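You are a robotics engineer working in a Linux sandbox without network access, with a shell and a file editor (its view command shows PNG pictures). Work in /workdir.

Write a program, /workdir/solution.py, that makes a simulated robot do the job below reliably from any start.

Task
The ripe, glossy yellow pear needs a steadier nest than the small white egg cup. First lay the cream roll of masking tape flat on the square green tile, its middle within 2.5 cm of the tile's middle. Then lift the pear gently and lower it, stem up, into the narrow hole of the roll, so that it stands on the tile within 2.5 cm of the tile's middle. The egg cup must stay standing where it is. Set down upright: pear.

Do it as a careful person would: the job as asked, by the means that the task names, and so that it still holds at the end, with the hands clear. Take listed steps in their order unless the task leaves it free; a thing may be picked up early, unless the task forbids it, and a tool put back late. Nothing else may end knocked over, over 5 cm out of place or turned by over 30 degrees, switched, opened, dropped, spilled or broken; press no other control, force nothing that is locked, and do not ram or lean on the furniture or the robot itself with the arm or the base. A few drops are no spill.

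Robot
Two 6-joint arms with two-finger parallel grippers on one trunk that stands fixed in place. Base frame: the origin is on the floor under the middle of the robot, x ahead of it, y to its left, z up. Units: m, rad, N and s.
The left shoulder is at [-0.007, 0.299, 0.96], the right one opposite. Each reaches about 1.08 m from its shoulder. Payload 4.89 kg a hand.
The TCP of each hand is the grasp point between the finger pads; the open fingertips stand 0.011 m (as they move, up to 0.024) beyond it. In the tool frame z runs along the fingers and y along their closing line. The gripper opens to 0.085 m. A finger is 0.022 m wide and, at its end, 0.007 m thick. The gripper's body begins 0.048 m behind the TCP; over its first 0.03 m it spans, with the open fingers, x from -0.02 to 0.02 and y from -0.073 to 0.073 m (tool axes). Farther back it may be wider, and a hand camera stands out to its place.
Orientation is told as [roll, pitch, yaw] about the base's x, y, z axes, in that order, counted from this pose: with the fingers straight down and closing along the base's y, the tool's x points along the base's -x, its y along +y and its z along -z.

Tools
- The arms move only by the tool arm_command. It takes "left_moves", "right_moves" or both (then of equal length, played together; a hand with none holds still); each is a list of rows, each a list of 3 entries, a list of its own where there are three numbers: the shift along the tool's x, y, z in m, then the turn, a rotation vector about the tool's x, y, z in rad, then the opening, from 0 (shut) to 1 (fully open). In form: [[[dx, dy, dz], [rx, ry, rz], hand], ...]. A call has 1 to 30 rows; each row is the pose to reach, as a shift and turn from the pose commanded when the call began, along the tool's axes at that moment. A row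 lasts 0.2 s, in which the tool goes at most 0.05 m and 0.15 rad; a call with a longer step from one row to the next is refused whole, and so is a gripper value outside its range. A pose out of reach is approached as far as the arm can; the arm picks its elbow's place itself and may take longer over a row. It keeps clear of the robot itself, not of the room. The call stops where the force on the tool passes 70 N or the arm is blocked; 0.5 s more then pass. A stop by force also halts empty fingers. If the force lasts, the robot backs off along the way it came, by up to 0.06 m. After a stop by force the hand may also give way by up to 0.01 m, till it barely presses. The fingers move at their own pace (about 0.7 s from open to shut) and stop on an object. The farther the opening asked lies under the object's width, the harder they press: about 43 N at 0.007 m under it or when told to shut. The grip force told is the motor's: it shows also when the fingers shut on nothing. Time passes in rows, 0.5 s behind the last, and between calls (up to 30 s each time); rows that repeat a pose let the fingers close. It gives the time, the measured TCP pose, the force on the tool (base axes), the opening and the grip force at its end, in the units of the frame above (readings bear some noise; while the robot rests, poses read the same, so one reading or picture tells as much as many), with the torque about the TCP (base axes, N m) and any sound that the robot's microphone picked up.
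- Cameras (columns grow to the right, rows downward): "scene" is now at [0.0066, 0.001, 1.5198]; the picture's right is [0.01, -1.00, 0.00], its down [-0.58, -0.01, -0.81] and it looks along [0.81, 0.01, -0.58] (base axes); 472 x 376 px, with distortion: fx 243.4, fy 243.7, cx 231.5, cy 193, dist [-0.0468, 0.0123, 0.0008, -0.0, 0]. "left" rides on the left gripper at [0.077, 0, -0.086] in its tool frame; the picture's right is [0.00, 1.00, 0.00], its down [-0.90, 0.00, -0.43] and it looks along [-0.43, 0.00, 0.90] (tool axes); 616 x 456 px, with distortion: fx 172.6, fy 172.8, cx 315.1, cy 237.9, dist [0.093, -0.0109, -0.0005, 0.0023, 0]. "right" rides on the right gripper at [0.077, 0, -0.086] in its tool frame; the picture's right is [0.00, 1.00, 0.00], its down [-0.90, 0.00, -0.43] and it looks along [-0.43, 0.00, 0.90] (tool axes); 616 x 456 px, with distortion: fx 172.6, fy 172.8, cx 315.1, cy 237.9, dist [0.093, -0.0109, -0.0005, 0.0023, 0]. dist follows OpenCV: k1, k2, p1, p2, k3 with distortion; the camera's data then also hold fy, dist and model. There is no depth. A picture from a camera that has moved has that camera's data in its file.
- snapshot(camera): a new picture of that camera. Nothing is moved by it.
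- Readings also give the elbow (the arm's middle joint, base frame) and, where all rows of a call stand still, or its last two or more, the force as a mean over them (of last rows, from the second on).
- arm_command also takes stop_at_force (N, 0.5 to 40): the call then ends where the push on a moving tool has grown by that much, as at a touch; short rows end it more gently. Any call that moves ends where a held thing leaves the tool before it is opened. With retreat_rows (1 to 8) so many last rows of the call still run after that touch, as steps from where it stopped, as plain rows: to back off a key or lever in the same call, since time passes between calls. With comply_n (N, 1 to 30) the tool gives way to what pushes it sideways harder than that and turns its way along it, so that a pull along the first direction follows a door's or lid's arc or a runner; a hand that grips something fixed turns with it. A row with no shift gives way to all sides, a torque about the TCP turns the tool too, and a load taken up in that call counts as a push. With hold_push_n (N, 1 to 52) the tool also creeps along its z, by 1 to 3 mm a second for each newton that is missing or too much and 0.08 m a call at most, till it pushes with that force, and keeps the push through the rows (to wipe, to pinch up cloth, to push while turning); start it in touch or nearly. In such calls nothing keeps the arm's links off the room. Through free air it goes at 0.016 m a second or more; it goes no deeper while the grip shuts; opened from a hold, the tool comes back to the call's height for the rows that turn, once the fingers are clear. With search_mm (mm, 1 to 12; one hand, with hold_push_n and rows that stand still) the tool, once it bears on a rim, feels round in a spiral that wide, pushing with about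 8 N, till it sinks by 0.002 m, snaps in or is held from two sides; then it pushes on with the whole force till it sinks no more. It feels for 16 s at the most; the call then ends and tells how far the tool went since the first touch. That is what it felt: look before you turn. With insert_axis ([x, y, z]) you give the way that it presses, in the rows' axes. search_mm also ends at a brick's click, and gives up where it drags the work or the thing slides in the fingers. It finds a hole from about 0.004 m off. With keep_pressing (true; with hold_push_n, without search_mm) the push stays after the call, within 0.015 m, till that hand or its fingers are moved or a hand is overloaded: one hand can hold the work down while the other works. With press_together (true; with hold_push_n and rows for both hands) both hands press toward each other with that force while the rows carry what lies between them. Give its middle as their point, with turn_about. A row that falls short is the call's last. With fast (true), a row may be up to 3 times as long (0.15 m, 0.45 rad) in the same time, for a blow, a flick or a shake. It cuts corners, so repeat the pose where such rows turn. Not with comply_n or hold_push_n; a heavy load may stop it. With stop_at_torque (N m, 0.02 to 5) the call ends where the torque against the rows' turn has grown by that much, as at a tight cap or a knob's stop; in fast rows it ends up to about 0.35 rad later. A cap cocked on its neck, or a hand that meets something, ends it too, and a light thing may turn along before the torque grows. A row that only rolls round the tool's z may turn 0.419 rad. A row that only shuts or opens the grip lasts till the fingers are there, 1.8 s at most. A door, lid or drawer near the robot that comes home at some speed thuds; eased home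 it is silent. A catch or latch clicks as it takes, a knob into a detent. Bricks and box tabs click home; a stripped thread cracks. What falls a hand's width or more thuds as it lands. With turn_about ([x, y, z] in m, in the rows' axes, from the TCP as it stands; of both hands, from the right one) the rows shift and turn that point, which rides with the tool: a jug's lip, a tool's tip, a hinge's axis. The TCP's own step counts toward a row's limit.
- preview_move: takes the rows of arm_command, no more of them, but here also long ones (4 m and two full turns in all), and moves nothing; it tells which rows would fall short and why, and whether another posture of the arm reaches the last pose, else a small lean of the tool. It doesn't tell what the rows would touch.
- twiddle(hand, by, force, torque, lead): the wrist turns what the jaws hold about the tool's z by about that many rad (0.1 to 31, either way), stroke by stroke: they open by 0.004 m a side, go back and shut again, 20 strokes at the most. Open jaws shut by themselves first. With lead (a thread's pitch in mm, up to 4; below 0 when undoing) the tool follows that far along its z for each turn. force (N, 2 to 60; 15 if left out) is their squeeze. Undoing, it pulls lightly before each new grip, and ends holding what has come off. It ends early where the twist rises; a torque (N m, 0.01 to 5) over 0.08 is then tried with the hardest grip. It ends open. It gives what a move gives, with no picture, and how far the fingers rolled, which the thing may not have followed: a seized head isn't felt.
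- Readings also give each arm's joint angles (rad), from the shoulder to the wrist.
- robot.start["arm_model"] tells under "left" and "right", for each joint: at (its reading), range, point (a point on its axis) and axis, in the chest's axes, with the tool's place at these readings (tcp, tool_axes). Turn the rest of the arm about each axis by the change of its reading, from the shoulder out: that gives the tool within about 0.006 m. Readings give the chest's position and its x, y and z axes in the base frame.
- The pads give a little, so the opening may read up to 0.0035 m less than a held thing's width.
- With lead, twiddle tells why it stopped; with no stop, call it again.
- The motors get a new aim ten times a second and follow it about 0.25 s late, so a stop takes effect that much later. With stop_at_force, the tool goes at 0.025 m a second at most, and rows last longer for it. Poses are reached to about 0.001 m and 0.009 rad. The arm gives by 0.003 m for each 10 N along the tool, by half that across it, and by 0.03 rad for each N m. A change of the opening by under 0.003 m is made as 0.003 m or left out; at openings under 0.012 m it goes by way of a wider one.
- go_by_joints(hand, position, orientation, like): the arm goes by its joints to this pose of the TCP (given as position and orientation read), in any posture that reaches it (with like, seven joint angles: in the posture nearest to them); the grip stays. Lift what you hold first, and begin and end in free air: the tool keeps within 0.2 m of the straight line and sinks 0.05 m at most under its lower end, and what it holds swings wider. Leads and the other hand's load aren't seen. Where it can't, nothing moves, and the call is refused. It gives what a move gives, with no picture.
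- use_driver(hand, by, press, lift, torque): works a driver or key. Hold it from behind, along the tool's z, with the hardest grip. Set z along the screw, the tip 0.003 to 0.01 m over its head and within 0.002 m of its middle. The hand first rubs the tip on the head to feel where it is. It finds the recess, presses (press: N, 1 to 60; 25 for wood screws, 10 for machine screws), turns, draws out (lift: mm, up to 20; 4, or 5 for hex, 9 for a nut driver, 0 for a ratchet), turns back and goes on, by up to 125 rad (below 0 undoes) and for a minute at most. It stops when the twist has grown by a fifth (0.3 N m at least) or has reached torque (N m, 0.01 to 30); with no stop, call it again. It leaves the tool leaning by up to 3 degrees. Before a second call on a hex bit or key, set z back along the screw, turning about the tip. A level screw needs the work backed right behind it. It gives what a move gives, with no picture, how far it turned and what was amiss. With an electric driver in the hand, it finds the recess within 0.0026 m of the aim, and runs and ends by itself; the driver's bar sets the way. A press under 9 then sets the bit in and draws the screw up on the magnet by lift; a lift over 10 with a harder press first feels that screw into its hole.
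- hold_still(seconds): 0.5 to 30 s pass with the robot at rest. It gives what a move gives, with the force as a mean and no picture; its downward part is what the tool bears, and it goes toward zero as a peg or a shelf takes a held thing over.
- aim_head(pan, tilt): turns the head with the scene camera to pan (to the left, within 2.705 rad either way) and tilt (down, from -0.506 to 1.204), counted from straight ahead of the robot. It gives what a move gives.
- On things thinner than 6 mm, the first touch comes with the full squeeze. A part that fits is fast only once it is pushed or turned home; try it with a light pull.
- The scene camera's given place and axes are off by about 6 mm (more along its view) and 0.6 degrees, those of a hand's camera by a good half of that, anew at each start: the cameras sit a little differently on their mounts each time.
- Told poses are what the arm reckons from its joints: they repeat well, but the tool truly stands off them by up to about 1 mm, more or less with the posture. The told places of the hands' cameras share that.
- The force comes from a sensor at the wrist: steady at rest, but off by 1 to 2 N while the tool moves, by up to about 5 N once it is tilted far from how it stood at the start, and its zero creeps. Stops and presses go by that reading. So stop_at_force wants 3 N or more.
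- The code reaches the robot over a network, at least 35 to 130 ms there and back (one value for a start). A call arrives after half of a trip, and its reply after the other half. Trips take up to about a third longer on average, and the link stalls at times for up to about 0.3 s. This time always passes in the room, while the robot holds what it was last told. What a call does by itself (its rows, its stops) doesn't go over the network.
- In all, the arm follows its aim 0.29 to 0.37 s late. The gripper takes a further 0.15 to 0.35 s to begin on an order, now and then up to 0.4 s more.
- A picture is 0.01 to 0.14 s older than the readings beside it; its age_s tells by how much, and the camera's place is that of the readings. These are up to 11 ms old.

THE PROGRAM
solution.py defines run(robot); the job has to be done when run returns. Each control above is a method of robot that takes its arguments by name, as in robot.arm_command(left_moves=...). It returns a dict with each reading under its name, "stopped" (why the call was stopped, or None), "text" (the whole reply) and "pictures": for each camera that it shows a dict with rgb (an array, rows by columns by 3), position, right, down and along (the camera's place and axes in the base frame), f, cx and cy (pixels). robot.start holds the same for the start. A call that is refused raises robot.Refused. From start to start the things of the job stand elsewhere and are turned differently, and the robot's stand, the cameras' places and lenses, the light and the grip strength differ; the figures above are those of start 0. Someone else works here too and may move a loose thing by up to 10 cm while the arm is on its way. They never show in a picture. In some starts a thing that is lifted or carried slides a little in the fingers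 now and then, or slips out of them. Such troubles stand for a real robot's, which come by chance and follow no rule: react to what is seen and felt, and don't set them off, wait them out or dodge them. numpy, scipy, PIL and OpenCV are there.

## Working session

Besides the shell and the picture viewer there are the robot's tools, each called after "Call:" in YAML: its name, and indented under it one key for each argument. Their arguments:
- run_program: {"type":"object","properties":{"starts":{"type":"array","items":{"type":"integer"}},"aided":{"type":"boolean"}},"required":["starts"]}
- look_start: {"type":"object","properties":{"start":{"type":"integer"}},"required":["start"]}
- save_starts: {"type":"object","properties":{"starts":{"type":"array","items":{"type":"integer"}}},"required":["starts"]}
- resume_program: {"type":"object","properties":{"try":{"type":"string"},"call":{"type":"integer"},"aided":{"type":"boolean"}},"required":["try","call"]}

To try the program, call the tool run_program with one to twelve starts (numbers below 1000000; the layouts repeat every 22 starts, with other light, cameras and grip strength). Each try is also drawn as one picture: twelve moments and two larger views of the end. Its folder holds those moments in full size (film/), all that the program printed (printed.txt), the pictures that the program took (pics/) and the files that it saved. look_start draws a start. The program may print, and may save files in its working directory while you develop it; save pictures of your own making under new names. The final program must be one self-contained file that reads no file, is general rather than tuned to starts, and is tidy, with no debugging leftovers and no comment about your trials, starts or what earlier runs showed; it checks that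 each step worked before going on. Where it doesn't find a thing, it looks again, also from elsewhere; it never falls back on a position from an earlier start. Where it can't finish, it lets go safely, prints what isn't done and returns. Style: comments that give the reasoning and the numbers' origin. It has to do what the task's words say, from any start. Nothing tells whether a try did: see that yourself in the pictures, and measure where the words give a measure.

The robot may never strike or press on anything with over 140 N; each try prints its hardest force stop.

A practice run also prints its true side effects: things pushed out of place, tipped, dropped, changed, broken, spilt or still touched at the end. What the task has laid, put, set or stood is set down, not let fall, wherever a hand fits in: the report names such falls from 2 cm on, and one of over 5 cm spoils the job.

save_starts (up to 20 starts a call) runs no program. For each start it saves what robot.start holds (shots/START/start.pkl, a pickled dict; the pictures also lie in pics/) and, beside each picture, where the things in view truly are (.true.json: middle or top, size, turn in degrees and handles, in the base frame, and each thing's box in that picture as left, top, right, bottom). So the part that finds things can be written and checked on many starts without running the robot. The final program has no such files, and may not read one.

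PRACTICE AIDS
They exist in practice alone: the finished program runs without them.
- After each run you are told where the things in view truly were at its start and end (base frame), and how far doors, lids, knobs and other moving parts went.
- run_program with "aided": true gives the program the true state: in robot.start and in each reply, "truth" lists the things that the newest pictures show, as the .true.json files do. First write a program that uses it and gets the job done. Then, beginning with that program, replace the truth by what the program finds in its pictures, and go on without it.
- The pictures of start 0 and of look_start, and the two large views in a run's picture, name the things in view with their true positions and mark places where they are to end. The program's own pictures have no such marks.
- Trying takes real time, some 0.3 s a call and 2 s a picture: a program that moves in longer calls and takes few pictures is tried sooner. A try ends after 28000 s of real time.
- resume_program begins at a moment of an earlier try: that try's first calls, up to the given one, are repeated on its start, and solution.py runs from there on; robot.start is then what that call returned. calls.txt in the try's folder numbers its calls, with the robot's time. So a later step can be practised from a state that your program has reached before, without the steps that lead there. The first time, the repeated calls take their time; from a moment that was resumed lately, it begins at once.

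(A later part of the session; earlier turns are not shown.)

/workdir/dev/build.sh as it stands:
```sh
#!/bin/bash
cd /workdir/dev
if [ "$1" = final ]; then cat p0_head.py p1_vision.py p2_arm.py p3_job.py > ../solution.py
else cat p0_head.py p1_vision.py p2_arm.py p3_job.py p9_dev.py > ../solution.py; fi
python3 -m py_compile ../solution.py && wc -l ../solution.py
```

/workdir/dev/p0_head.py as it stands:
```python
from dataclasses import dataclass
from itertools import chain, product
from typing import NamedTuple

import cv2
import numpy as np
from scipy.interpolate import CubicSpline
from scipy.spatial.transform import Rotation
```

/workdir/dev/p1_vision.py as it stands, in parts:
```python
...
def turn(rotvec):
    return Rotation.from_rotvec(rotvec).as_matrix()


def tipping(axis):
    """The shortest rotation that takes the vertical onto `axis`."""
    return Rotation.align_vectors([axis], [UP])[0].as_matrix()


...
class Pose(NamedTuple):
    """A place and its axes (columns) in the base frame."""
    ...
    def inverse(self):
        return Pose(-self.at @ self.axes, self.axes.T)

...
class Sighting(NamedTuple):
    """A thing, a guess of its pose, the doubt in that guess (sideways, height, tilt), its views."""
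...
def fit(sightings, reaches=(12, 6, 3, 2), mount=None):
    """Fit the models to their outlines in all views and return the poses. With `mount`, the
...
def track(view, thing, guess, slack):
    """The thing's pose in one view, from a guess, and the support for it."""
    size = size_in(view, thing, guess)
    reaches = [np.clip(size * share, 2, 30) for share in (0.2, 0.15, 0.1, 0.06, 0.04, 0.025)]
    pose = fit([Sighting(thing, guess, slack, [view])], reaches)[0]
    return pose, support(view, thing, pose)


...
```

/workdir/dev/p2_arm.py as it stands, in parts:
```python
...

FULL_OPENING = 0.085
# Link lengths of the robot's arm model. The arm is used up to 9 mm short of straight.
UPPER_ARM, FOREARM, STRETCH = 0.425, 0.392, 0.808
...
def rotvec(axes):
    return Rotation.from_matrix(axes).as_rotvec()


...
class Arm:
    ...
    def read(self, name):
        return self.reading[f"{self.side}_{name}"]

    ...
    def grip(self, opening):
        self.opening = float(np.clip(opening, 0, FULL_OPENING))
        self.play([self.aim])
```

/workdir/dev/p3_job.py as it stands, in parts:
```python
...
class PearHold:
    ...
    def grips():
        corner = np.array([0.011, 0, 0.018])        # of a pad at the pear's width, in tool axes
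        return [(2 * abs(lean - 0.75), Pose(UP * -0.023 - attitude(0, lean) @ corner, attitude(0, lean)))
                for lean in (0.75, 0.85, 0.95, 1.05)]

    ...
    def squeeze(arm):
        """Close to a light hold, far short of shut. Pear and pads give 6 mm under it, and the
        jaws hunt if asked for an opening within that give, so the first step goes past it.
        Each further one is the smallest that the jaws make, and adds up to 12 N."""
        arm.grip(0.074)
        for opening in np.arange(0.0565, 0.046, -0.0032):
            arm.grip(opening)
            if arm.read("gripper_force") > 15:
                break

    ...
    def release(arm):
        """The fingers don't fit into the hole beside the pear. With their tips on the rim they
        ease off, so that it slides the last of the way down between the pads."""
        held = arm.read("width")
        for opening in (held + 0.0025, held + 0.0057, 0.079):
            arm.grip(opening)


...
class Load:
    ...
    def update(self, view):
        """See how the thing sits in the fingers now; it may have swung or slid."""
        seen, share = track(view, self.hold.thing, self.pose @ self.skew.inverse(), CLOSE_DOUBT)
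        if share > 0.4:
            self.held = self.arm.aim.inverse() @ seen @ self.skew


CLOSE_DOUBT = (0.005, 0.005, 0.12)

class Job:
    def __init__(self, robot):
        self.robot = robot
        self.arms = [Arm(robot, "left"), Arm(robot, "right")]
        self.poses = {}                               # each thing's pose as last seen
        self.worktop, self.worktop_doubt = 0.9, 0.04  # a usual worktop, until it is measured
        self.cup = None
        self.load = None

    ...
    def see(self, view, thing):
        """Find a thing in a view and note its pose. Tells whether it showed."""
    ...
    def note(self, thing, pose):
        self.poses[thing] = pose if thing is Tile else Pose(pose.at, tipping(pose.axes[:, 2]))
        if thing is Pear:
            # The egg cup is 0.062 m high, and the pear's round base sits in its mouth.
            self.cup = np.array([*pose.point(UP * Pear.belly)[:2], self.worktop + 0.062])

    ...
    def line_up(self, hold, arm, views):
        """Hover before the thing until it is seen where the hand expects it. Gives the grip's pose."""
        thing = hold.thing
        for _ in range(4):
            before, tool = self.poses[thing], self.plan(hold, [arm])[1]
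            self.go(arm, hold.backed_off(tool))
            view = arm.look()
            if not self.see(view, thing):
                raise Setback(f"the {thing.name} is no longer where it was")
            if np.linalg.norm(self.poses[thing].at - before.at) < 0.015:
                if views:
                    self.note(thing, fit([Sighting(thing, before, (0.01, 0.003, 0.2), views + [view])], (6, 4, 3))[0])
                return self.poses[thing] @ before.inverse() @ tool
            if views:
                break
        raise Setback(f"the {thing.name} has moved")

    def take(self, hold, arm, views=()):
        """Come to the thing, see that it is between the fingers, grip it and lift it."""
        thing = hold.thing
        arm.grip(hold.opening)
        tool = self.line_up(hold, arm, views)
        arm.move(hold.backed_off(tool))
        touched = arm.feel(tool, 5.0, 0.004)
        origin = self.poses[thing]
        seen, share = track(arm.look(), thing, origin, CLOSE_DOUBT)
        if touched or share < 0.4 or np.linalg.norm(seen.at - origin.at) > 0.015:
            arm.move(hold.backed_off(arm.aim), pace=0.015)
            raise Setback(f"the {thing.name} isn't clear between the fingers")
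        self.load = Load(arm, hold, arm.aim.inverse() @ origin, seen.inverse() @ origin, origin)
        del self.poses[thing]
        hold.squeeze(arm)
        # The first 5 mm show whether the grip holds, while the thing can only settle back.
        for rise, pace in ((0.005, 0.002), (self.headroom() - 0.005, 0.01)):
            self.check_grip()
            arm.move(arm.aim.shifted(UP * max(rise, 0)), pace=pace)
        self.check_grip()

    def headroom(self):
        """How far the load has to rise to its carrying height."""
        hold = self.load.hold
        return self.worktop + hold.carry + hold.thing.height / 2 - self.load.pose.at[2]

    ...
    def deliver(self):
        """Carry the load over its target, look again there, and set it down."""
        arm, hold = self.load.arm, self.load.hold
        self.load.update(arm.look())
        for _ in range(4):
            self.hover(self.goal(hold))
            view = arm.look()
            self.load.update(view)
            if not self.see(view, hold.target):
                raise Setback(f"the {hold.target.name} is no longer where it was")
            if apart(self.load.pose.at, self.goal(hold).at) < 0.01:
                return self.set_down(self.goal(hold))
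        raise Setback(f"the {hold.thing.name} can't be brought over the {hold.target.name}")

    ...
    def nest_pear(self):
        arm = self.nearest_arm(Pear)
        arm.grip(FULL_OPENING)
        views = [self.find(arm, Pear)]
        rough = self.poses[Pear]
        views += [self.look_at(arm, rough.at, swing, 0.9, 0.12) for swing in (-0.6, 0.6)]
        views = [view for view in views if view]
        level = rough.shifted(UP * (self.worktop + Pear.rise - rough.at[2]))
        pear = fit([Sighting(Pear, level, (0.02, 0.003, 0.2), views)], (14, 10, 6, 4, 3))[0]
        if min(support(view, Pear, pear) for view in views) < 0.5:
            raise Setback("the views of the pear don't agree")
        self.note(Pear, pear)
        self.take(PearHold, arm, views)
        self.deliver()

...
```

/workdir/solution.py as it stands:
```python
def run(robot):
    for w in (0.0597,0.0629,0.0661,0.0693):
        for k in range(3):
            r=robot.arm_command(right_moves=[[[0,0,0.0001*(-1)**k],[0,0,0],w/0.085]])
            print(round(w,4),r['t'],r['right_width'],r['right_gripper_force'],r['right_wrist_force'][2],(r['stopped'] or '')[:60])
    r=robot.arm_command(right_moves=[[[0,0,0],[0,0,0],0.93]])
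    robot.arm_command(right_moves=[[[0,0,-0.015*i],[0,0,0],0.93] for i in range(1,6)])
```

View /workdir/dev/a.jpg

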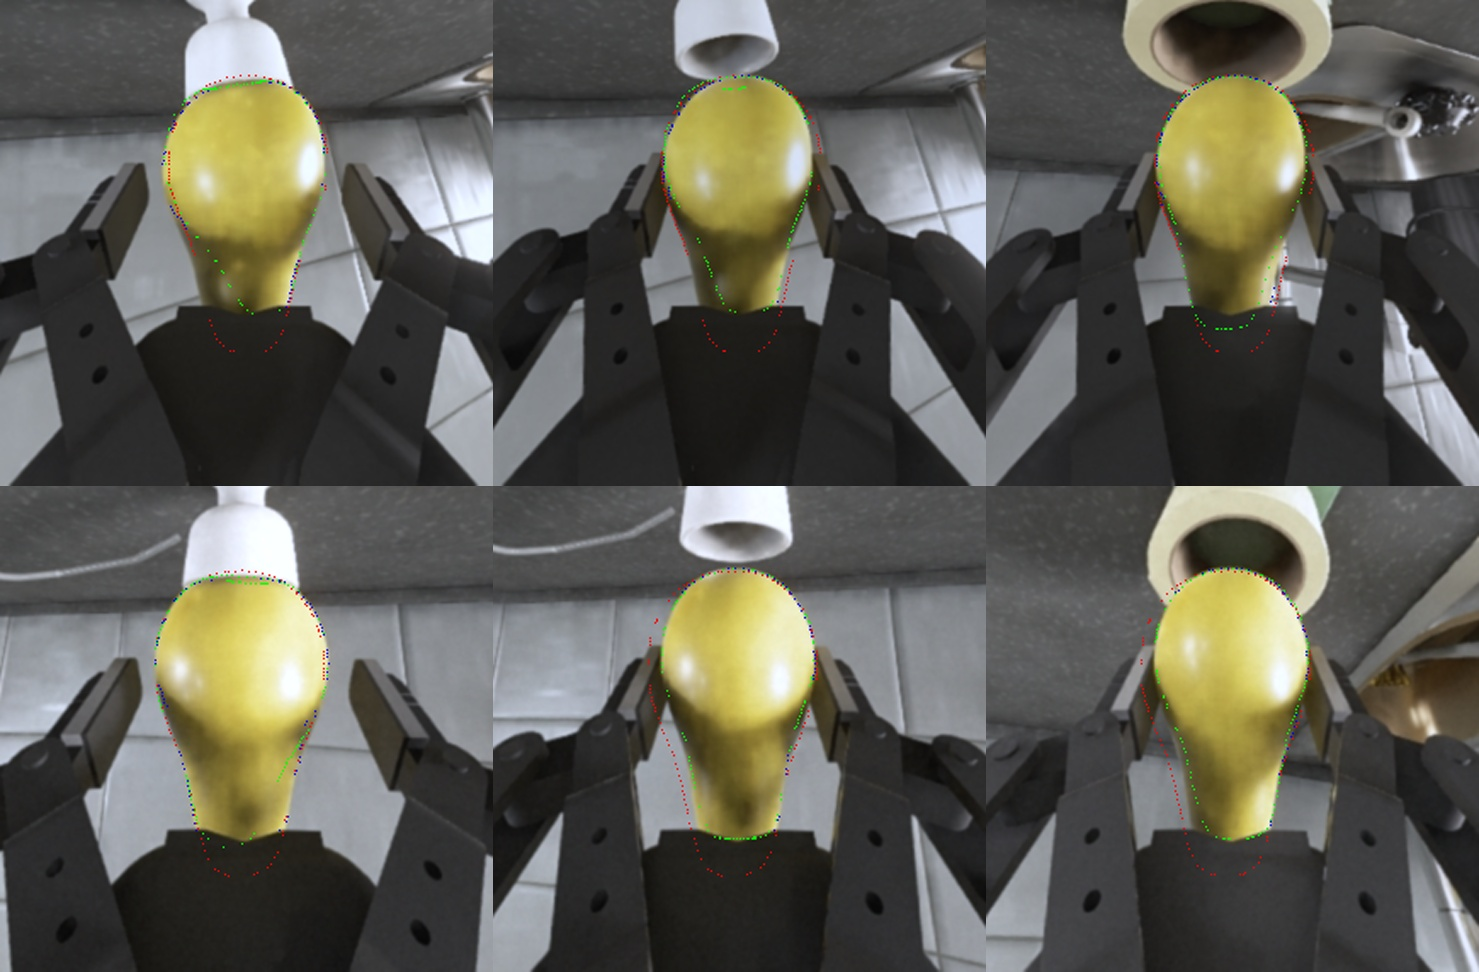

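```bash
cd /workdir/dev; python3 - <<'E'
s=open('p3_job.py').read()
a=s.index('''        held = arm.read("width")
        for opening in (held'''); b=s.index('class Job:')
s=s[:a]+'''        while arm.read("gripper_force") > 2 and arm.opening < 0.07:
            arm.grip(arm.opening + GRIP_STEP)
        arm.grip(0.079)


@dataclass
class Load:
    """A thing in a hand: its pose in the tool's frame, and where it was taken from."""
    arm: Arm
    hold: type
    held: Pose
    origin: Pose

    @property
    def pose(self):
        return self.arm.aim @ self.held

    @property
    def gripped(self):
        low, high = self.hold.widths
        return low < self.arm.read("width") < high and self.arm.read("gripper_force") > 4

    def look(self):
        """The hand's picture. The roll may have swung or slid, so its seat is measured anew.
        The pear's tip is hidden by the palm, and a slide shows in the jaws' readings instead."""
        view = self.arm.look()
        if self.hold.thing is Roll:
            seen, share = track(view, Roll, self.pose, (0.005, 0.005, 0.15))
            if share > 0.4:
                self.held = self.arm.aim.inverse() @ seen
        return view


def standing(pear):
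    """The pear's neck is crooked by 4 degrees, and it settles in the cup towards that side.
    So its base's axis is that much nearer to the vertical than the outline's."""
    lean = rotvec(tipping(pear.axes[:, 2]))
    return Pose(pear.at, turn(lean * max(1 - 0.07 / max(pear.tilt, 1e-6), 0)))


'''+s[b:]
s=s.replace("np.arange(0.0565, 0.046, -0.0032)","np.arange(0.0565, 0.046, -GRIP_STEP)")
s=s.replace("self.note(thing, fit([Sighting(thing, before, (0.01, 0.003, 0.2), views + [view])], (6, 4, 3))[0])","self.note(thing, standing(fit([Sighting(thing, before, (0.01, 0.003, 0.2), views + [view])], (8, 6, 4, 3))[0]))")
s=s.replace("        self.note(Pear, pear)\n","        self.note(Pear, standing(pear))\n")
s=s.replace("track(arm.look(), thing, origin, CLOSE_DOUBT)","track(arm.look(), thing, origin, (0.005, 0.005, 0.01))")
s=s.replace("arm.aim.inverse() @ origin, seen.inverse() @ origin, origin)","arm.aim.inverse() @ origin, origin)")
s=s.replace("        self.load.update(arm.look())\n","        self.load.look()\n").replace("            view = arm.look()\n            self.load.update(view)\n            if not self.see(view, hold.target):","            if not self.see(self.load.look(), hold.target):")
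s=s.replace("arm, hold = self.load.arm, self.load.hold\n        self.load.look()","hold = self.load.hold\n        self.load.look()")
s=s.replace("UP * -0.023","UP * -0.022")
open('p3_job.py','w').write(s)
s=open('p2_arm.py').read()
s=s.replace("FULL_OPENING = 0.085\n","FULL_OPENING, GRIP_STEP = 0.085, 0.0032        # the jaws make no step under 3 mm\n")
open('p2_arm.py','w').write(s)
E
./build.sh
```

```text
1052 ../solution.py
```

Call:
run_program:
  starts: [1,13,11,14,15,16,17,18,19,20,21,27]
  aided: true

```text
start 1: the program ran to its end; ended at 130 s after 73 calls; force stops 0; side effects: none; picture: runs/016_start1/film.png
truly, at the start (base frame, m): masking tape roll middle [0.646, 0.225, 0.947], turned 0.0 degrees; wall tile middle [0.812, -0.168, 0.924], turned 111.0 degrees; pear middle [1.028, -0.194, 1.028], turned 11.0 degrees; egg cup middle [1.033, -0.193, 0.951], turned 11.0 degrees
truly, at the end (base frame, m): masking tape roll middle [0.812, -0.169, 0.953], turned 0.0 degrees; wall tile middle [0.812, -0.168, 0.924], turned 111.0 degrees; pear middle [0.813, -0.17, 0.977], turned 18.0 degrees; egg cup middle [1.033, -0.192, 0.951], turned 11.0 degrees
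truly, parts that move: tap spout turns from -45 (shut) to 50 (open) degrees: 0 at the start, 0 to 0 on the way, 0 at the end; upper sink drawer slides from 0 (shut) to 380 (open) mm: 0 at the start, 0 to 0 on the way, 0 at the end; tap lever turns from 0 (shut) to 28 (open) degrees: -0 at the start, -0 to -0 on the way, -0 at the end
Done

start 13: the program ran to its end; ended at 141 s after 76 calls; force stops 0; side effects: none; picture: runs/016_start13/film.png
truly, at the start (base frame, m): masking tape roll middle [0.646, 0.275, 0.947], turned 0.0 degrees; wall tile middle [0.755, -0.156, 0.924], turned 177.0 degrees; pear middle [0.879, -0.413, 1.028], turned -32.0 degrees; egg cup middle [0.883, -0.416, 0.951], turned -33.0 degrees
truly, at the end (base frame, m): masking tape roll middle [0.744, -0.156, 0.953], turned 29.0 degrees; wall tile middle [0.755, -0.156, 0.924], turned 177.0 degrees; pear middle [0.742, -0.157, 0.977], turned -19.0 degrees; egg cup middle [0.883, -0.415, 0.951], turned -32.0 degrees
truly, parts that move: tap spout turns from -45 (shut) to 50 (open) degrees: 0 at the start, 0 to 0 on the way, 0 at the end; tap lever turns from 0 (shut) to 28 (open) degrees: -0 at the start, -0 to -0 on the way, -0 at the end; upper sink drawer slides from 0 (shut) to 380 (open) mm: 0 at the start, 0 to 0 on the way, 0 at the end; kettle lid turns from 0 (shut) to 82 (open) degrees: -0 at the start, -0 to -0 on the way, -0 at the end
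Done

start 11: the program ran to its end; ended at 136 s after 74 calls; force stops 0; side effects: none; picture: runs/016_start11/film.png
truly, at the start (base frame, m): masking tape roll middle [0.696, 0.275, 0.947], turned 0.0 degrees; wall tile middle [0.821, -0.098, 0.924], turned -10.0 degrees; pear middle [0.902, -0.203, 1.028], turned 178.0 degrees; egg cup middle [0.897, -0.203, 0.951], turned 178.0 degrees
truly, at the end (base frame, m): masking tape roll middle [0.822, -0.097, 0.953], turned 1.0 degrees; wall tile middle [0.821, -0.098, 0.924], turned -10.0 degrees; pear middle [0.823, -0.095, 0.977], turned -178.0 degrees; egg cup middle [0.897, -0.202, 0.951], turned 178.0 degrees
truly, parts that move: tap spout turns from -45 (shut) to 50 (open) degrees: 0 at the start, 0 to 0 on the way, 0 at the end; tap lever turns from 0 (shut) to 28 (open) degrees: -0 at the start, -0 to -0 on the way, -0 at the end; upper sink drawer slides from 0 (shut) to 380 (open) mm: 0 at the start, 0 to 0 on the way, 0 at the end
Done

start 14: the program ran to its end; ended at 145 s after 76 calls; force stops 0; side effects: none; picture: runs/016_start14/film.png
truly, at the start (base frame, m): masking tape roll middle [0.596, 0.275, 0.947], turned 0.0 degrees; wall tile middle [0.669, -0.199, 0.924], turned 66.0 degrees; pear middle [0.668, -0.31, 1.028], turned -72.0 degrees; egg cup middle [0.669, -0.315, 0.951], turned -73.0 degrees
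truly, at the end (base frame, m): masking tape roll middle [0.662, -0.197, 0.953], turned 7.0 degrees; wall tile middle [0.669, -0.199, 0.924], turned 66.0 degrees; pear middle [0.664, -0.198, 0.977], turned -82.0 degrees; egg cup middle [0.67, -0.314, 0.951], turned -72.0 degrees
truly, parts that move: tap spout turns from -45 (shut) to 50 (open) degrees: 0 at the start, 0 to 0 on the way, 0 at the end; tap lever turns from 0 (shut) to 28 (open) degrees: -0 at the start, -0 to -0 on the way, -0 at the end; upper sink drawer slides from 0 (shut) to 380 (open) mm: 0 at the start, 0 to 0 on the way, 0 at the end
Done

start 15: the program ran to its end; ended at 137 s after 73 calls; force stops 0; side effects: pear was let fall 2 cm into its place; picture: runs/016_start15/film.png
truly, at the start (base frame, m): masking tape roll middle [0.596, 0.275, 0.947], turned 0.0 degrees; wall tile middle [0.609, -0.211, 0.924], turned 64.0 degrees; pear middle [0.751, -0.366, 1.028], turned -35.0 degrees; egg cup middle [0.755, -0.369, 0.951], turned -36.0 degrees; steel scourer middle [0.684, 0.17, 0.942]
truly, at the end (base frame, m): masking tape roll middle [0.601, -0.21, 0.953], turned -33.0 degrees; wall tile middle [0.609, -0.211, 0.924], turned 64.0 degrees; pear middle [0.602, -0.21, 0.977], turned -25.0 degrees; egg cup middle [0.755, -0.368, 0.951], turned -36.0 degrees
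truly, parts that move: tap spout turns from -45 (shut) to 50 (open) degrees: 0 at the start, 0 to 0 on the way, 0 at the end; tap lever turns from 0 (shut) to 28 (open) degrees: -0 at the start, -0 to -0 on the way, -0 at the end; upper sink drawer slides from 0 (shut) to 380 (open) mm: 0 at the start, 0 to 0 on the way, 0 at the end
Done

start 16: the program ran to its end; ended at 143 s after 74 calls; force stops 0; side effects: pear was let fall 2 cm into its place; picture: runs/016_start16/film.png
truly, at the start (base frame, m): masking tape roll middle [0.696, 0.325, 0.947], turned 0.0 degrees; wall tile middle [0.827, -0.112, 0.924], turned -111.0 degrees; pear middle [0.751, -0.407, 1.028], turned 152.0 degrees; egg cup middle [0.747, -0.404, 0.951], turned 151.0 degrees
truly, at the end (base frame, m): masking tape roll middle [0.823, -0.112, 0.953], turned -9.0 degrees; wall tile middle [0.827, -0.112, 0.924], turned -111.0 degrees; pear middle [0.824, -0.111, 0.977], turned 174.0 degrees; egg cup middle [0.748, -0.404, 0.951], turned 151.0 degrees
truly, parts that move: tap spout turns from -45 (shut) to 50 (open) degrees: 0 at the start, 0 to 0 on the way, 0 at the end; tap lever turns from 0 (shut) to 28 (open) degrees: -0 at the start, -0 to -0 on the way, -0 at the end; upper sink drawer slides from 0 (shut) to 380 (open) mm: 0 at the start, 0 to 0 on the way, 0 at the end
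Done

start 17: the program ran to its end; ended at 133 s after 74 calls; force stops 0; side effects: none; picture: runs/016_start17/film.png
truly, at the start (base frame, m): masking tape roll middle [0.646, 0.275, 0.947], turned 0.0 degrees; wall tile middle [0.72, -0.088, 0.924], turned 98.0 degrees; pear middle [0.934, -0.308, 1.028], turned -120.0 degrees; egg cup middle [0.931, -0.313, 0.951], turned -121.0 degrees; steel scourer middle [0.734, 0.17, 0.942]
truly, at the end (base frame, m): masking tape roll middle [0.717, -0.086, 0.953], turned -30.0 degrees; wall tile middle [0.72, -0.088, 0.924], turned 98.0 degrees; pear middle [0.718, -0.085, 0.977], turned -103.0 degrees; egg cup middle [0.932, -0.313, 0.951], turned -121.0 degrees
truly, parts that move: tap spout turns from -45 (shut) to 50 (open) degrees: 0 at the start, 0 to 0 on the way, 0 at the end; tap lever turns from 0 (shut) to 28 (open) degrees: -0 at the start, -0 to -0 on the way, -0 at the end; upper sink drawer slides from 0 (shut) to 380 (open) mm: 0 at the start, 0 to 0 on the way, 0 at the end
Done

start 18: the program ran to its end; ended at 146 s after 76 calls; force stops 0; side effects: none; picture: runs/016_start18/film.png
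truly, at the start (base frame, m): masking tape roll middle [0.596, 0.325, 0.947], turned 0.0 degrees; wall tile middle [0.71, -0.09, 0.924], turned 28.0 degrees; pear middle [1.028, -0.356, 1.028], turned -166.0 degrees; egg cup middle [1.023, -0.357, 0.951], turned -167.0 degrees
truly, at the end (base frame, m): masking tape roll middle [0.704, -0.089, 0.953], turned -37.0 degrees; wall tile middle [0.71, -0.09, 0.924], turned 28.0 degrees; pear middle [0.703, -0.087, 0.977], turned -141.0 degrees; egg cup middle [1.023, -0.357, 0.951], turned -167.0 degrees
truly, parts that move: tap spout turns from -45 (shut) to 50 (open) degrees: 0 at the start, 0 to 0 on the way, 0 at the end; tap lever turns from 0 (shut) to 28 (open) degrees: -0 at the start, -0 to -0 on the way, -0 at the end; upper sink drawer slides from 0 (shut) to 380 (open) mm: 0 at the start, 0 to 0 on the way, 0 at the end; kettle lid turns from 0 (shut) to 82 (open) degrees: -0 at the start, -0 to -0 on the way, -0 at the end
Done

start 19: the program ran to its end; ended at 140 s after 73 calls; force stops 0; side effects: none; picture: runs/016_start19/film.png
truly, at the start (base frame, m): masking tape roll middle [0.696, 0.275, 0.947], turned 0.0 degrees; wall tile middle [0.725, -0.109, 0.924], turned -120.0 degrees; pear middle [0.759, -0.396, 1.026], turned 81.0 degrees; egg cup middle [0.76, -0.387, 0.951], turned 84.0 degrees; steel scourer middle [0.784, 0.17, 0.942]
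truly, at the end (base frame, m): masking tape roll middle [0.724, -0.107, 0.953], turned -25.0 degrees; wall tile middle [0.725, -0.109, 0.924], turned -120.0 degrees; pear middle [0.723, -0.109, 0.977], turned 163.0 degrees; egg cup middle [0.76, -0.387, 0.951], turned 84.0 degrees
truly, parts that move: tap spout turns from -45 (shut) to 50 (open) degrees: 0 at the start, 0 to 0 on the way, 0 at the end; tap lever turns from 0 (shut) to 28 (open) degrees: -0 at the start, -0 to -0 on the way, -0 at the end; upper sink drawer slides from 0 (shut) to 380 (open) mm: 0 at the start, 0 to 0 on the way, 0 at the end
Done

start 20: the program ran to its end; ended at 140 s after 74 calls; force stops 0; side effects: none; picture: runs/016_start20/film.png
truly, at the start (base frame, m): masking tape roll middle [0.696, 0.275, 0.947], turned 0.0 degrees; wall tile middle [0.752, -0.055, 0.924], turned 92.0 degrees; pear middle [1.037, -0.429, 1.028], turned 49.0 degrees; egg cup middle [1.04, -0.425, 0.951], turned 48.0 degrees; steel scourer middle [0.784, 0.17, 0.942]
truly, at the end (base frame, m): masking tape roll middle [0.75, -0.056, 0.953], turned -16.0 degrees; wall tile middle [0.752, -0.055, 0.924], turned 92.0 degrees; pear middle [0.751, -0.056, 0.977], turned 74.0 degrees; egg cup middle [1.04, -0.425, 0.951], turned 48.0 degrees
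truly, parts that move: tap spout turns from -45 (shut) to 50 (open) degrees: 0 at the start, 0 to 0 on the way, 0 at the end; tap lever turns from 0 (shut) to 28 (open) degrees: -0 at the start, -0 to -0 on the way, -0 at the end; upper sink drawer slides from 0 (shut) to 380 (open) mm: 0 at the start, 0 to 0 on the way, 0 at the end; kettle lid turns from 0 (shut) to 82 (open) degrees: -0 at the start, -0 to -0 on the way, -0 at the end
Done

start 21: the program ran to its end; ended at 132 s after 74 calls; force stops 0; side effects: pear was let fall 2 cm into its place; picture: runs/016_start21/film.png
truly, at the start (base frame, m): masking tape roll middle [0.696, 0.275, 0.947], turned 0.0 degrees; wall tile middle [0.742, -0.044, 0.926], turned 104.0 degrees; pear middle [0.878, -0.227, 1.028], turned 136.0 degrees; egg cup middle [0.874, -0.223, 0.951], turned 136.0 degrees
truly, at the end (base frame, m): masking tape roll middle [0.744, -0.044, 0.955], turned -24.0 degrees; wall tile middle [0.742, -0.044, 0.926], turned 104.0 degrees; pear middle [0.745, -0.045, 0.978], turned 149.0 degrees; egg cup middle [0.874, -0.223, 0.951], turned 136.0 degrees
truly, parts that move: tap spout turns from -45 (shut) to 50 (open) degrees: 0 at the start, 0 to 0 on the way, 0 at the end; tap lever turns from 0 (shut) to 28 (open) degrees: -0 at the start, -0 to -0 on the way, -0 at the end; upper sink drawer slides from 0 (shut) to 380 (open) mm: 0 at the start, 0 to 0 on the way, 0 at the end
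Done

start 27: the program ran to its end; ended at 133 s after 75 calls; force stops 0; side effects: none; picture: runs/016_start27/film.png
truly, at the start (base frame, m): masking tape roll middle [0.646, 0.225, 0.947], turned 0.0 degrees; wall tile middle [0.68, -0.139, 0.924], turned 124.0 degrees; pear middle [0.829, -0.318, 1.028], turned 77.0 degrees; egg cup middle [0.83, -0.313, 0.951], turned 76.0 degrees
truly, at the end (base frame, m): masking tape roll middle [0.68, -0.138, 0.953], turned -49.0 degrees; wall tile middle [0.68, -0.139, 0.924], turned 124.0 degrees; pear middle [0.681, -0.14, 0.977], turned 85.0 degrees; egg cup middle [0.83, -0.313, 0.951], turned 76.0 degrees
truly, parts that move: tap spout turns from -45 (shut) to 50 (open) degrees: 0 at the start, 0 to 0 on the way, 0 at the end; tap lever turns from 0 (shut) to 28 (open) degrees: -0 at the start, -0 to -0 on the way, -0 at the end; upper sink drawer slides from 0 (shut) to 380 (open) mm: 0 at the start, 0 to 0 on the way, 0 at the end
Done
```

```bash
cd /workdir/dev && cat build.sh && wc -l p*.py && cat p0_head.py p1_vision.py
```

```text
#!/bin/bash
cd /workdir/dev
if [ "$1" = final ]; then cat p0_head.py p1_vision.py p2_arm.py p3_job.py > ../solution.py
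else cat p0_head.py p1_vision.py p2_arm.py p3_job.py p9_dev.py > ../solution.py; fi
python3 -m py_compile ../solution.py && wc -l ../solution.py
    8 p0_head.py
  401 p1_vision.py
  129 p2_arm.py
  454 p3_job.py
   60 p9_dev.py
 1052 total
from dataclasses import dataclass
from itertools import chain, product
from typing import NamedTuple

import cv2
import numpy as np
from scipy.interpolate import CubicSpline
from scipy.spatial.transform import Rotation
UP = np.array([0.0, 0.0, 1.0])


def unit(v):
    return v / np.linalg.norm(v, axis=-1, keepdims=True)


def turn(rotvec):
    return Rotation.from_rotvec(rotvec).as_matrix()


def tipping(axis):
    """The shortest rotation that takes the vertical onto `axis`."""
    return Rotation.align_vectors([axis], [UP])[0].as_matrix()


def apart(a, b):
    """Distance of two points in plan view."""
    return float(np.hypot(*(a - b)[:2]))


class Pose(NamedTuple):
    """A place and its axes (columns) in the base frame."""
    at: np.ndarray
    axes: np.ndarray

    def point(self, local):
        return self.at + np.asarray(local) @ self.axes.T

    def __matmul__(self, local):
        return Pose(self.point(local.at), self.axes @ local.axes)

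    def inverse(self):
        return Pose(-self.at @ self.axes, self.axes.T)

    def shifted(self, by):
        return Pose(self.at + by, self.axes)

    def nudged(self, step):
        """Shifted along the base's axes and turned about its own."""
        return Pose(self.at + step[:3], self.axes @ turn(step[3:]))

    @property
    def tilt(self):
        return float(np.arccos(np.clip(self.axes[2, 2], -1, 1)))


# ---------------------------------------------------------------- pictures

class View:
    """One picture with its camera. `mount` is the camera's seating error (shift and
    rotation vector in its own axes), shared by all its views and refined in place."""

    def __init__(self, picture, mount):
        self.mount = mount
        self.told = Pose(np.array(picture["position"], float),
                         np.array([picture[k] for k in ("right", "down", "along")], float).T)
        self.focal = np.array([picture["f"], picture.get("fy", picture["f"])], float)
        self.centre = np.array([picture["cx"], picture["cy"]], float)
        self.dist = np.array(picture.get("dist", np.zeros(5)), float)
        # The darker half of any picture here is grey (worktop, floor, gripper), so it gives
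        # the colour cast. The offset of 8 counts keeps grain in dark parts from looking coloured.
        rgb = cv2.GaussianBlur(picture["rgb"].astype(np.float32), (0, 0), 0.7) + 8
        self.level = float(np.median(rgb[..., 1]))
        grey = rgb[rgb[..., 1] <= self.level]
        self.rgb = (rgb / np.median(grey / grey[:, 1:2], axis=0)).astype(np.float32)

    def camera(self, mount=None):
        mount = self.mount if mount is None else mount
        return self.told @ Pose(mount[:3], turn(mount[3:]))

    def pixels(self, points, mount=None):
        """Where points of the base frame show; NaN for those outside the lens's field."""
        camera = self.camera(mount)
        seen = (points - camera.at) @ camera.axes
        x, y = (seen[:, :2] / np.maximum(seen[:, 2:], 1e-3)).T
        k1, k2, p1, p2, k3 = self.dist
        r2 = x * x + y * y
        radial = np.where(r2 < 4.5, 1 + r2 * (k1 + r2 * (k2 + r2 * k3)), np.nan)
        bent = np.c_[x * radial + 2 * p1 * x * y + p2 * (r2 + 2 * x * x),
                     y * radial + 2 * p2 * x * y + p1 * (r2 + 2 * y * y)]
        return bent * self.focal + self.centre

    def rays(self, pixels):
        flat = ((pixels - self.centre) / self.focal).reshape(-1, 1, 2)
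        flat = cv2.undistortPoints(flat, np.eye(3), self.dist).reshape(-1, 2)
        return unit(np.c_[flat, np.ones(len(flat))] @ self.camera().axes.T)

    def at_height(self, rays, height):
        """Where these rays meet a level plane; far off if they never do."""
        eye = self.camera().at
        length = (height - eye[2]) / rays[..., 2:]
        return eye + rays * np.where(length > 0, length, 10.0)

    def sample(self, pixels):
        pixels = pixels.astype(np.float32)
        return cv2.remap(self.rgb, pixels[..., 0], pixels[..., 1], cv2.INTER_CUBIC,
                         borderMode=cv2.BORDER_REPLICATE)


def hues(rgb):
    """Red and blue against green, as log ratios: these don't change with the brightness."""
    log = np.log(np.maximum(rgb, 1))
    return log[..., 0] - log[..., 1], log[..., 2] - log[..., 1]


# Each thing is a rigid model about its own middle. `outline(eye)` gives the points of its
# outline as seen from `eye`, with the direction of the edge and the outward direction there.
# `guesses` gives likely poses for a patch of its colour.
# `contrast` weighs red, green and blue into a value that falls by at least `step` (as a share
# of the picture's level) across that outline. `wobble` is the tilt (rad) to reckon with.
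# Sizes are measured on the things themselves, in close pictures.

class Roll:
    name = "roll"
    radius, hole, height = 0.0522, 0.0390, 0.050
    rise, span, wobble, least_support = 0.025, 0.11, 0.04, 0.55
    contrast, step = (1.0, 0.0, 0.0), 0.25

    @staticmethod
    def coloured(rgb, level, slack=0.0):
        red, blue = hues(rgb)
        cream = (blue < -0.11 + 3 * slack) & (rgb[..., 1] > (1.2 - 4 * slack) * level)
        glaring = rgb[..., 1] > 205
        return (cream | glaring) & (blue > -0.42) & (abs(red - 0.01) < 0.075 + slack / 2)

    @classmethod
    def outline(cls, eye):
        angle = np.linspace(0, 2 * np.pi, 72, endpoint=False)
        out = np.c_[np.cos(angle), np.sin(angle), 0 * angle]
        along, top = np.cross(UP, out), UP * cls.height / 2
        # Where the wall faces the camera its lower rim bounds the roll, elsewhere its upper.
        rim = out * cls.radius + np.where((out @ eye > cls.radius)[:, None], -top, top)
        parts = [(rim, along, out), ((out * cls.hole + top)[::2], along[::2], -out[::2])]
        away = np.hypot(*eye[:2])
        if away > 1.5 * cls.radius:
            for sign in (-1, 1):
                a = np.arctan2(eye[1], eye[0]) + sign * np.arccos(cls.radius / away)
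                side = np.tile([np.cos(a), np.sin(a), 0.0], (6, 1))
                line = side * cls.radius + np.linspace(-0.8, 0.8, 6)[:, None] * top
                parts.append((line, np.tile(UP, (6, 1)), side))
        return [np.vstack(part) for part in zip(*parts)]

    @classmethod
    def guesses(cls, view, border, height):
        points = view.at_height(border, height)
        middle = cv2.minEnclosingCircle(points[:, :2].astype(np.float32))[0]
        return [Pose(np.array([*middle, height]), np.eye(3))]


class Tile:
    name = "tile"
    side, height = 0.100, 0.008
    rise, span, wobble, least_support = 0.004, 0.12, 0.02, 0.17
    contrast, step = (-1.0, 1.0, 0.0), 0.08

    @staticmethod
    def coloured(rgb, level, slack=0.0):
        red, blue = hues(rgb)
        return (red < -0.13 + slack) & (abs(blue + 0.22) < 0.18 + slack) & (rgb[..., 1] > 0.6 * level)

    @classmethod
    def outline(cls, eye):
        out = np.repeat([[1.0, 0, 0], [0, 1, 0], [-1, 0, 0], [0, -1, 0]], 20, axis=0)
        along, top = np.cross(UP, out), UP * cls.height / 2
        points = (out + along * np.tile(np.linspace(-0.9, 0.9, 20), 4)[:, None]) * cls.side / 2
        return points + np.where((out @ eye > cls.side / 2)[:, None], -top, top), along, out

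    @classmethod
    def guesses(cls, view, border, height):
        """One corner may be all that shows, so try squares that share a corner with the patch."""
        points, poses = view.at_height(border, height), []
        for yaw in np.arange(0, np.pi / 2, 0.08):
            axes = turn(UP * yaw)
            low, high = np.percentile(points @ axes, [1, 99], axis=0)
            poses += [Pose(axes @ [x, y, height], axes)
                      for x in (low[0] + cls.side / 2, high[0] - cls.side / 2)
                      for y in (low[1] + cls.side / 2, high[1] - cls.side / 2)]
        return sorted(poses, key=lambda pose: -support(view, cls, pose, 3.0))[:3]


def lathe(profile):
    """Surface points and normals of the solid that a (radius, height) profile sweeps out."""
    profile = np.array(profile)
    arc = np.r_[0, np.cumsum(np.linalg.norm(np.diff(profile, axis=0), axis=1))]
    curve, steps = CubicSpline(arc, profile), np.linspace(0, arc[-1], 90)
    angle = np.linspace(0, 2 * np.pi, 120, endpoint=False)

    def sweep(r, h):
        return np.c_[np.outer(r, np.cos(angle)).ravel(), np.outer(r, np.sin(angle)).ravel(),
                     np.repeat(h, len(angle))]

    dr, dh = unit(curve(steps, 1)).T
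    return sweep(*curve(steps).T), sweep(dh, -dr)


class Pear:
    name = "pear"
    height, radius, belly = 0.097, 0.034, -0.017      # the belly is widest below the middle
    rise, span, wobble, least_support = 0.108, 0.085, 0.25, 0.6      # it rises so in the egg cup
    contrast, step = (0.65, 0.65, -1.0), 0.2
    points, normals = lathe([
        (0.0080, -0.0495), (0.0200, -0.0478), (0.0278, -0.0399), (0.0323, -0.0301),
        (0.0339, -0.0210), (0.0334, -0.0107), (0.0305, 0.0), (0.0257, 0.0100), (0.0206, 0.0200),
        (0.0170, 0.0300), (0.0136, 0.0400), (0.0105, 0.0460), (0.0050, 0.0485)])

    @staticmethod
    def coloured(rgb, level, slack=0.0):
        red, blue = hues(rgb)
        # The glossy skin pales where it mirrors the window, so the brighter, the less yellow.
        limit = np.interp(rgb[..., 1], (140, 235), (-0.45, -0.2))
        bright = rgb[..., 1] > (0.8 - 7 * slack) * level
        yellow = (blue < limit + 2.5 * slack) & (abs(red - 0.06) < 0.13 + slack) & bright
        # Pure glare passes at an edge only: in a patch it would join the pear to the white cup.
        return yellow | ((rgb[..., 1] > 225) & (slack > 0))

    @classmethod
    def outline(cls, eye):
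        rays = unit(cls.points - eye)
        grazed = np.flatnonzero(abs((rays * cls.normals).sum(1)) < 0.04)
        grazed = grazed[::max(1, len(grazed) // 100)]
        return cls.points[grazed], np.cross(rays[grazed], cls.normals[grazed]), cls.normals[grazed]

    @classmethod
    def guesses(cls, view, border, height):
        """The widest circle within the patch is the belly, and its size tells its distance.
        The tip lies on the ray farthest from it, either nearer to the camera or farther off."""
        eye, middle = view.camera().at, unit(border.mean(0))
        inner = unit(np.vstack([middle + share * (border - middle) for share in (0.05, 0.2, 0.35)]))
        angles = np.arccos(np.clip(inner @ border.T, -1, 1))
        best = angles.min(1).argmax()
        belly = eye + inner[best] * cls.radius / np.sin(max(angles[best].min(), 1e-3))
        tip, length = border[angles[best].argmax()], cls.height / 2 - cls.belly
        foot = eye + tip * ((belly - eye) @ tip) - belly
        along = np.sqrt(max(length ** 2 - foot @ foot, 0))
        axes = [UP, unit(foot + tip * along), unit(foot - tip * along)]
        level = view.at_height(inner[best], height + cls.belly) - UP * cls.belly
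        return [Pose(level, np.eye(3))] + [Pose(belly - a * cls.belly, tipping(a)) for a in axes]


class Neck(Pear):
    """What shows of the pear once it stands in the roll."""
    points, normals = (part[Pear.points[:, 2] > 0.008] for part in (Pear.points, Pear.normals))


class Edges(NamedTuple):
    """Outline points of a model, the edges found for them, and how many were looked for."""
    local: np.ndarray
    normal: np.ndarray
    found: np.ndarray
    sought: int


def find_edges(view, thing, pose, reach):
    """Search across the predicted outline, `reach` pixels to either side, for the real one."""
    local, along, out = thing.outline(pose.inverse().point(view.camera().at))
    pixels = view.pixels(pose.point(local))
    tangent = view.pixels(pose.point(local + 1e-4 * along)) - pixels
    outward = view.pixels(pose.point(local + 1e-4 * out)) - pixels
    normal = tangent[:, ::-1] * (1, -1) / (np.linalg.norm(tangent, axis=1, keepdims=True) + 1e-12)
    normal *= np.sign((normal * outward).sum(1, keepdims=True))
    inside = (pixels > 3) & (pixels < np.array(view.rgb.shape[1::-1]) - 4) & np.isfinite(normal)
    sought, inside = len(local), inside.all(1)
    local, normal, pixels = local[inside], normal[inside], pixels[inside]
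    if not len(local):
        return Edges(local, normal, pixels, sought)

    # Samples lie half a pixel apart. The fall is taken over 2 px, and the thing's own colour
    # is asked for 2 px inside it, with some slack as colours bleed across an edge.
    offsets = np.arange(-2 * round(reach) - 4, 2 * round(reach) + 5) / 2
    colours = view.sample(pixels[:, None] + offsets[:, None] * normal[:, None])
    value = colours @ thing.contrast / view.level
    fall = value[:, :-4] - value[:, 4:]
    before, here, after = fall[:, 1:-3], fall[:, 2:-2], fall[:, 3:-1]
    offsets = offsets[4:-4]
    fits = (here >= before) & (here > after) & (here > thing.step / 2)
    fits &= thing.coloured(colours[:, :-8], view.level, slack=0.045)
    merit = np.where(fits, np.sqrt(abs(here)) / (1 + (offsets / reach) ** 2), 0)
    rows = np.flatnonzero(merit.max(1) > 0)
    best = merit[rows].argmax(1)
    before, here, after = before[rows, best], here[rows, best], after[rows, best]
    shift = offsets[best] + 0.25 * (after - before) / (2 * here - before - after)
    return Edges(local[rows], normal[rows], pixels[rows] + shift[:, None] * normal[rows], sought)


def misfit(view, edges, pose, mount=None):
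    """How many pixels each edge lies outside the model's outline."""
    gap = ((edges.found - view.pixels(pose.point(edges.local), mount)) * edges.normal).sum(1)
    return np.nan_to_num(gap, nan=50.0)


def support(view, thing, pose, within=None):
    """The share of the outline that the picture bears out, to 1.5 px or 2 % of the thing's size."""
    within = within or max(1.5, 0.02 * size_in(view, thing, pose))
    edges = find_edges(view, thing, pose, within + 1.5)
    good = abs(misfit(view, edges, pose)) < within
    if thing is Tile:
        # A straight side leaves the tile free to slide along it: both directions must show.
        lengthwise = abs(edges.local[:, 0]) > abs(edges.local[:, 1])
        return 2 * min(np.sum(good & lengthwise), np.sum(good & ~lengthwise)) / edges.sought
    return np.sum(good) / max(edges.sought, 1)


def size_in(view, thing, pose):
    """The thing's size in the picture, in pixels."""
    return view.focal[0] * thing.span / np.linalg.norm(pose.at - view.camera().at)


class Sighting(NamedTuple):
    """A thing, a guess of its pose, the doubt in that guess (sideways, height, tilt), its views."""
    thing: type
    guess: Pose
    doubt: tuple
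    views: list

    @property
    def spread(self):
        # Only the tile looks different when it is spun about its own axis.
        sideways, height, tilt = self.doubt
        return [sideways, sideways, height, tilt, tilt, 1.0 if self.thing is Tile else 1e-6]


# A hand camera's seating is off by some 3 mm and 0.35 degrees (robot's data).
MOUNT_DOUBT = np.array([0.003, 0.003, 0.004, 0.006, 0.006, 0.006])


def fit(sightings, reaches=(12, 6, 3, 2), mount=None):
    """Fit the models to their outlines in all views and return the poses. With `mount`, the
    seating of the one camera that took these views is fitted along with them, in place."""
    count = 6 * len(sightings)
    spread = np.concatenate([s.spread for s in sightings] + [MOUNT_DOUBT] * (mount is not None))
    x = np.r_[np.zeros(count), [] if mount is None else mount]

    def poses(x):
        return [s.guess.nudged(x[6 * i:6 * i + 6]) for i, s in enumerate(sightings)]

    for reach in reaches:
        found = [(i, view, find_edges(view, s.thing, pose, reach))
                 for i, (s, pose) in enumerate(zip(sightings, poses(x))) for view in s.views]

        def gaps(x):
            now, seating = poses(x), None if mount is None else x[count:]
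            return np.concatenate([misfit(view, edges, now[i], seating) for i, view, edges in found])

        for _ in range(3):
            gap = gaps(x)
            slope = np.array([(gaps(x + 1e-3 * step) - gap) / 1e-3 for step in np.diag(spread)]).T
            # Cauchy weights let hidden or foreign edges drop out. Neighbouring points share
            # their errors, so each counts as good to 1.5 px only.
            weight = 1 / (1 + (gap / (0.35 * reach)) ** 2) / 1.5 ** 2
            x = x - spread * np.linalg.solve(slope.T * weight @ slope + np.eye(len(x)),
                                             slope.T @ (weight * gap) + x / spread)
        if mount is not None:
            mount[:] = x[count:]
    return poses(x)


def track(view, thing, guess, slack):
    """The thing's pose in one view, from a guess, and the support for it."""
    size = size_in(view, thing, guess)
    reaches = [np.clip(size * share, 2, 30) for share in (0.2, 0.15, 0.1, 0.06, 0.04, 0.025)]
    pose = fit([Sighting(thing, guess, slack, [view])], reaches)[0]
    return pose, support(view, thing, pose)


def patches(view, thing, height):
    """The borders, as rays, of patches of the thing's colour, those nearest its size first."""
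    mask = thing.coloured(view.rgb, view.level).astype(np.uint8)
    mask = cv2.morphologyEx(mask, cv2.MORPH_OPEN, np.ones((3, 3), np.uint8))
    found = []
    for contour in cv2.findContours(mask, cv2.RETR_EXTERNAL, cv2.CHAIN_APPROX_NONE)[0]:
        if cv2.contourArea(cv2.convexHull(contour)) < 25:
            continue
        border = view.rays(contour[::len(contour) // 150 + 1, 0].astype(float))
        at = view.at_height(unit(border.mean(0)), height)
        across = np.arccos(np.clip(border @ border.T, -1, 1).min())
        ratio = across * np.linalg.norm(at - view.camera().at) / thing.span
        if 0.2 < ratio < 3 and 0.3 < at[0] and np.hypot(*at[:2]) < 1.5:
            found.append((abs(np.log(ratio)), border))
    return [border for _, border in sorted(found, key=lambda patch: patch[0])[:6]]


def detect(view, thing, height, height_doubt, near=None):
    """The thing's pose in one view, or None. With `near` it is sought within 16 cm of that pose
    (a loose thing may be moved by 10 cm), and may be largely hidden; else it must show well."""
    def plausible(pose, margin):
        return (abs(pose.at[2] - height) < 2 * height_doubt + margin
                and (near is None or apart(pose.at, near.at) < 0.145 + margin))

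    others = (guess for border in patches(view, thing, height)
              for guess in thing.guesses(view, border, height))
    best, needed = None, 0.6 if near is None else thing.least_support
    for guess in chain([] if near is None else [near], others):
        if plausible(guess, 0.05):
            pose, share = track(view, thing, guess, (0.03, height_doubt, thing.wobble))
            if share >= needed and plausible(pose, 0.015):
                # A later guess has to be clearly better, as the earlier ones are the likelier.
                best, needed = pose, share + 0.05
                if share > 0.8:
                    break
    return best
```

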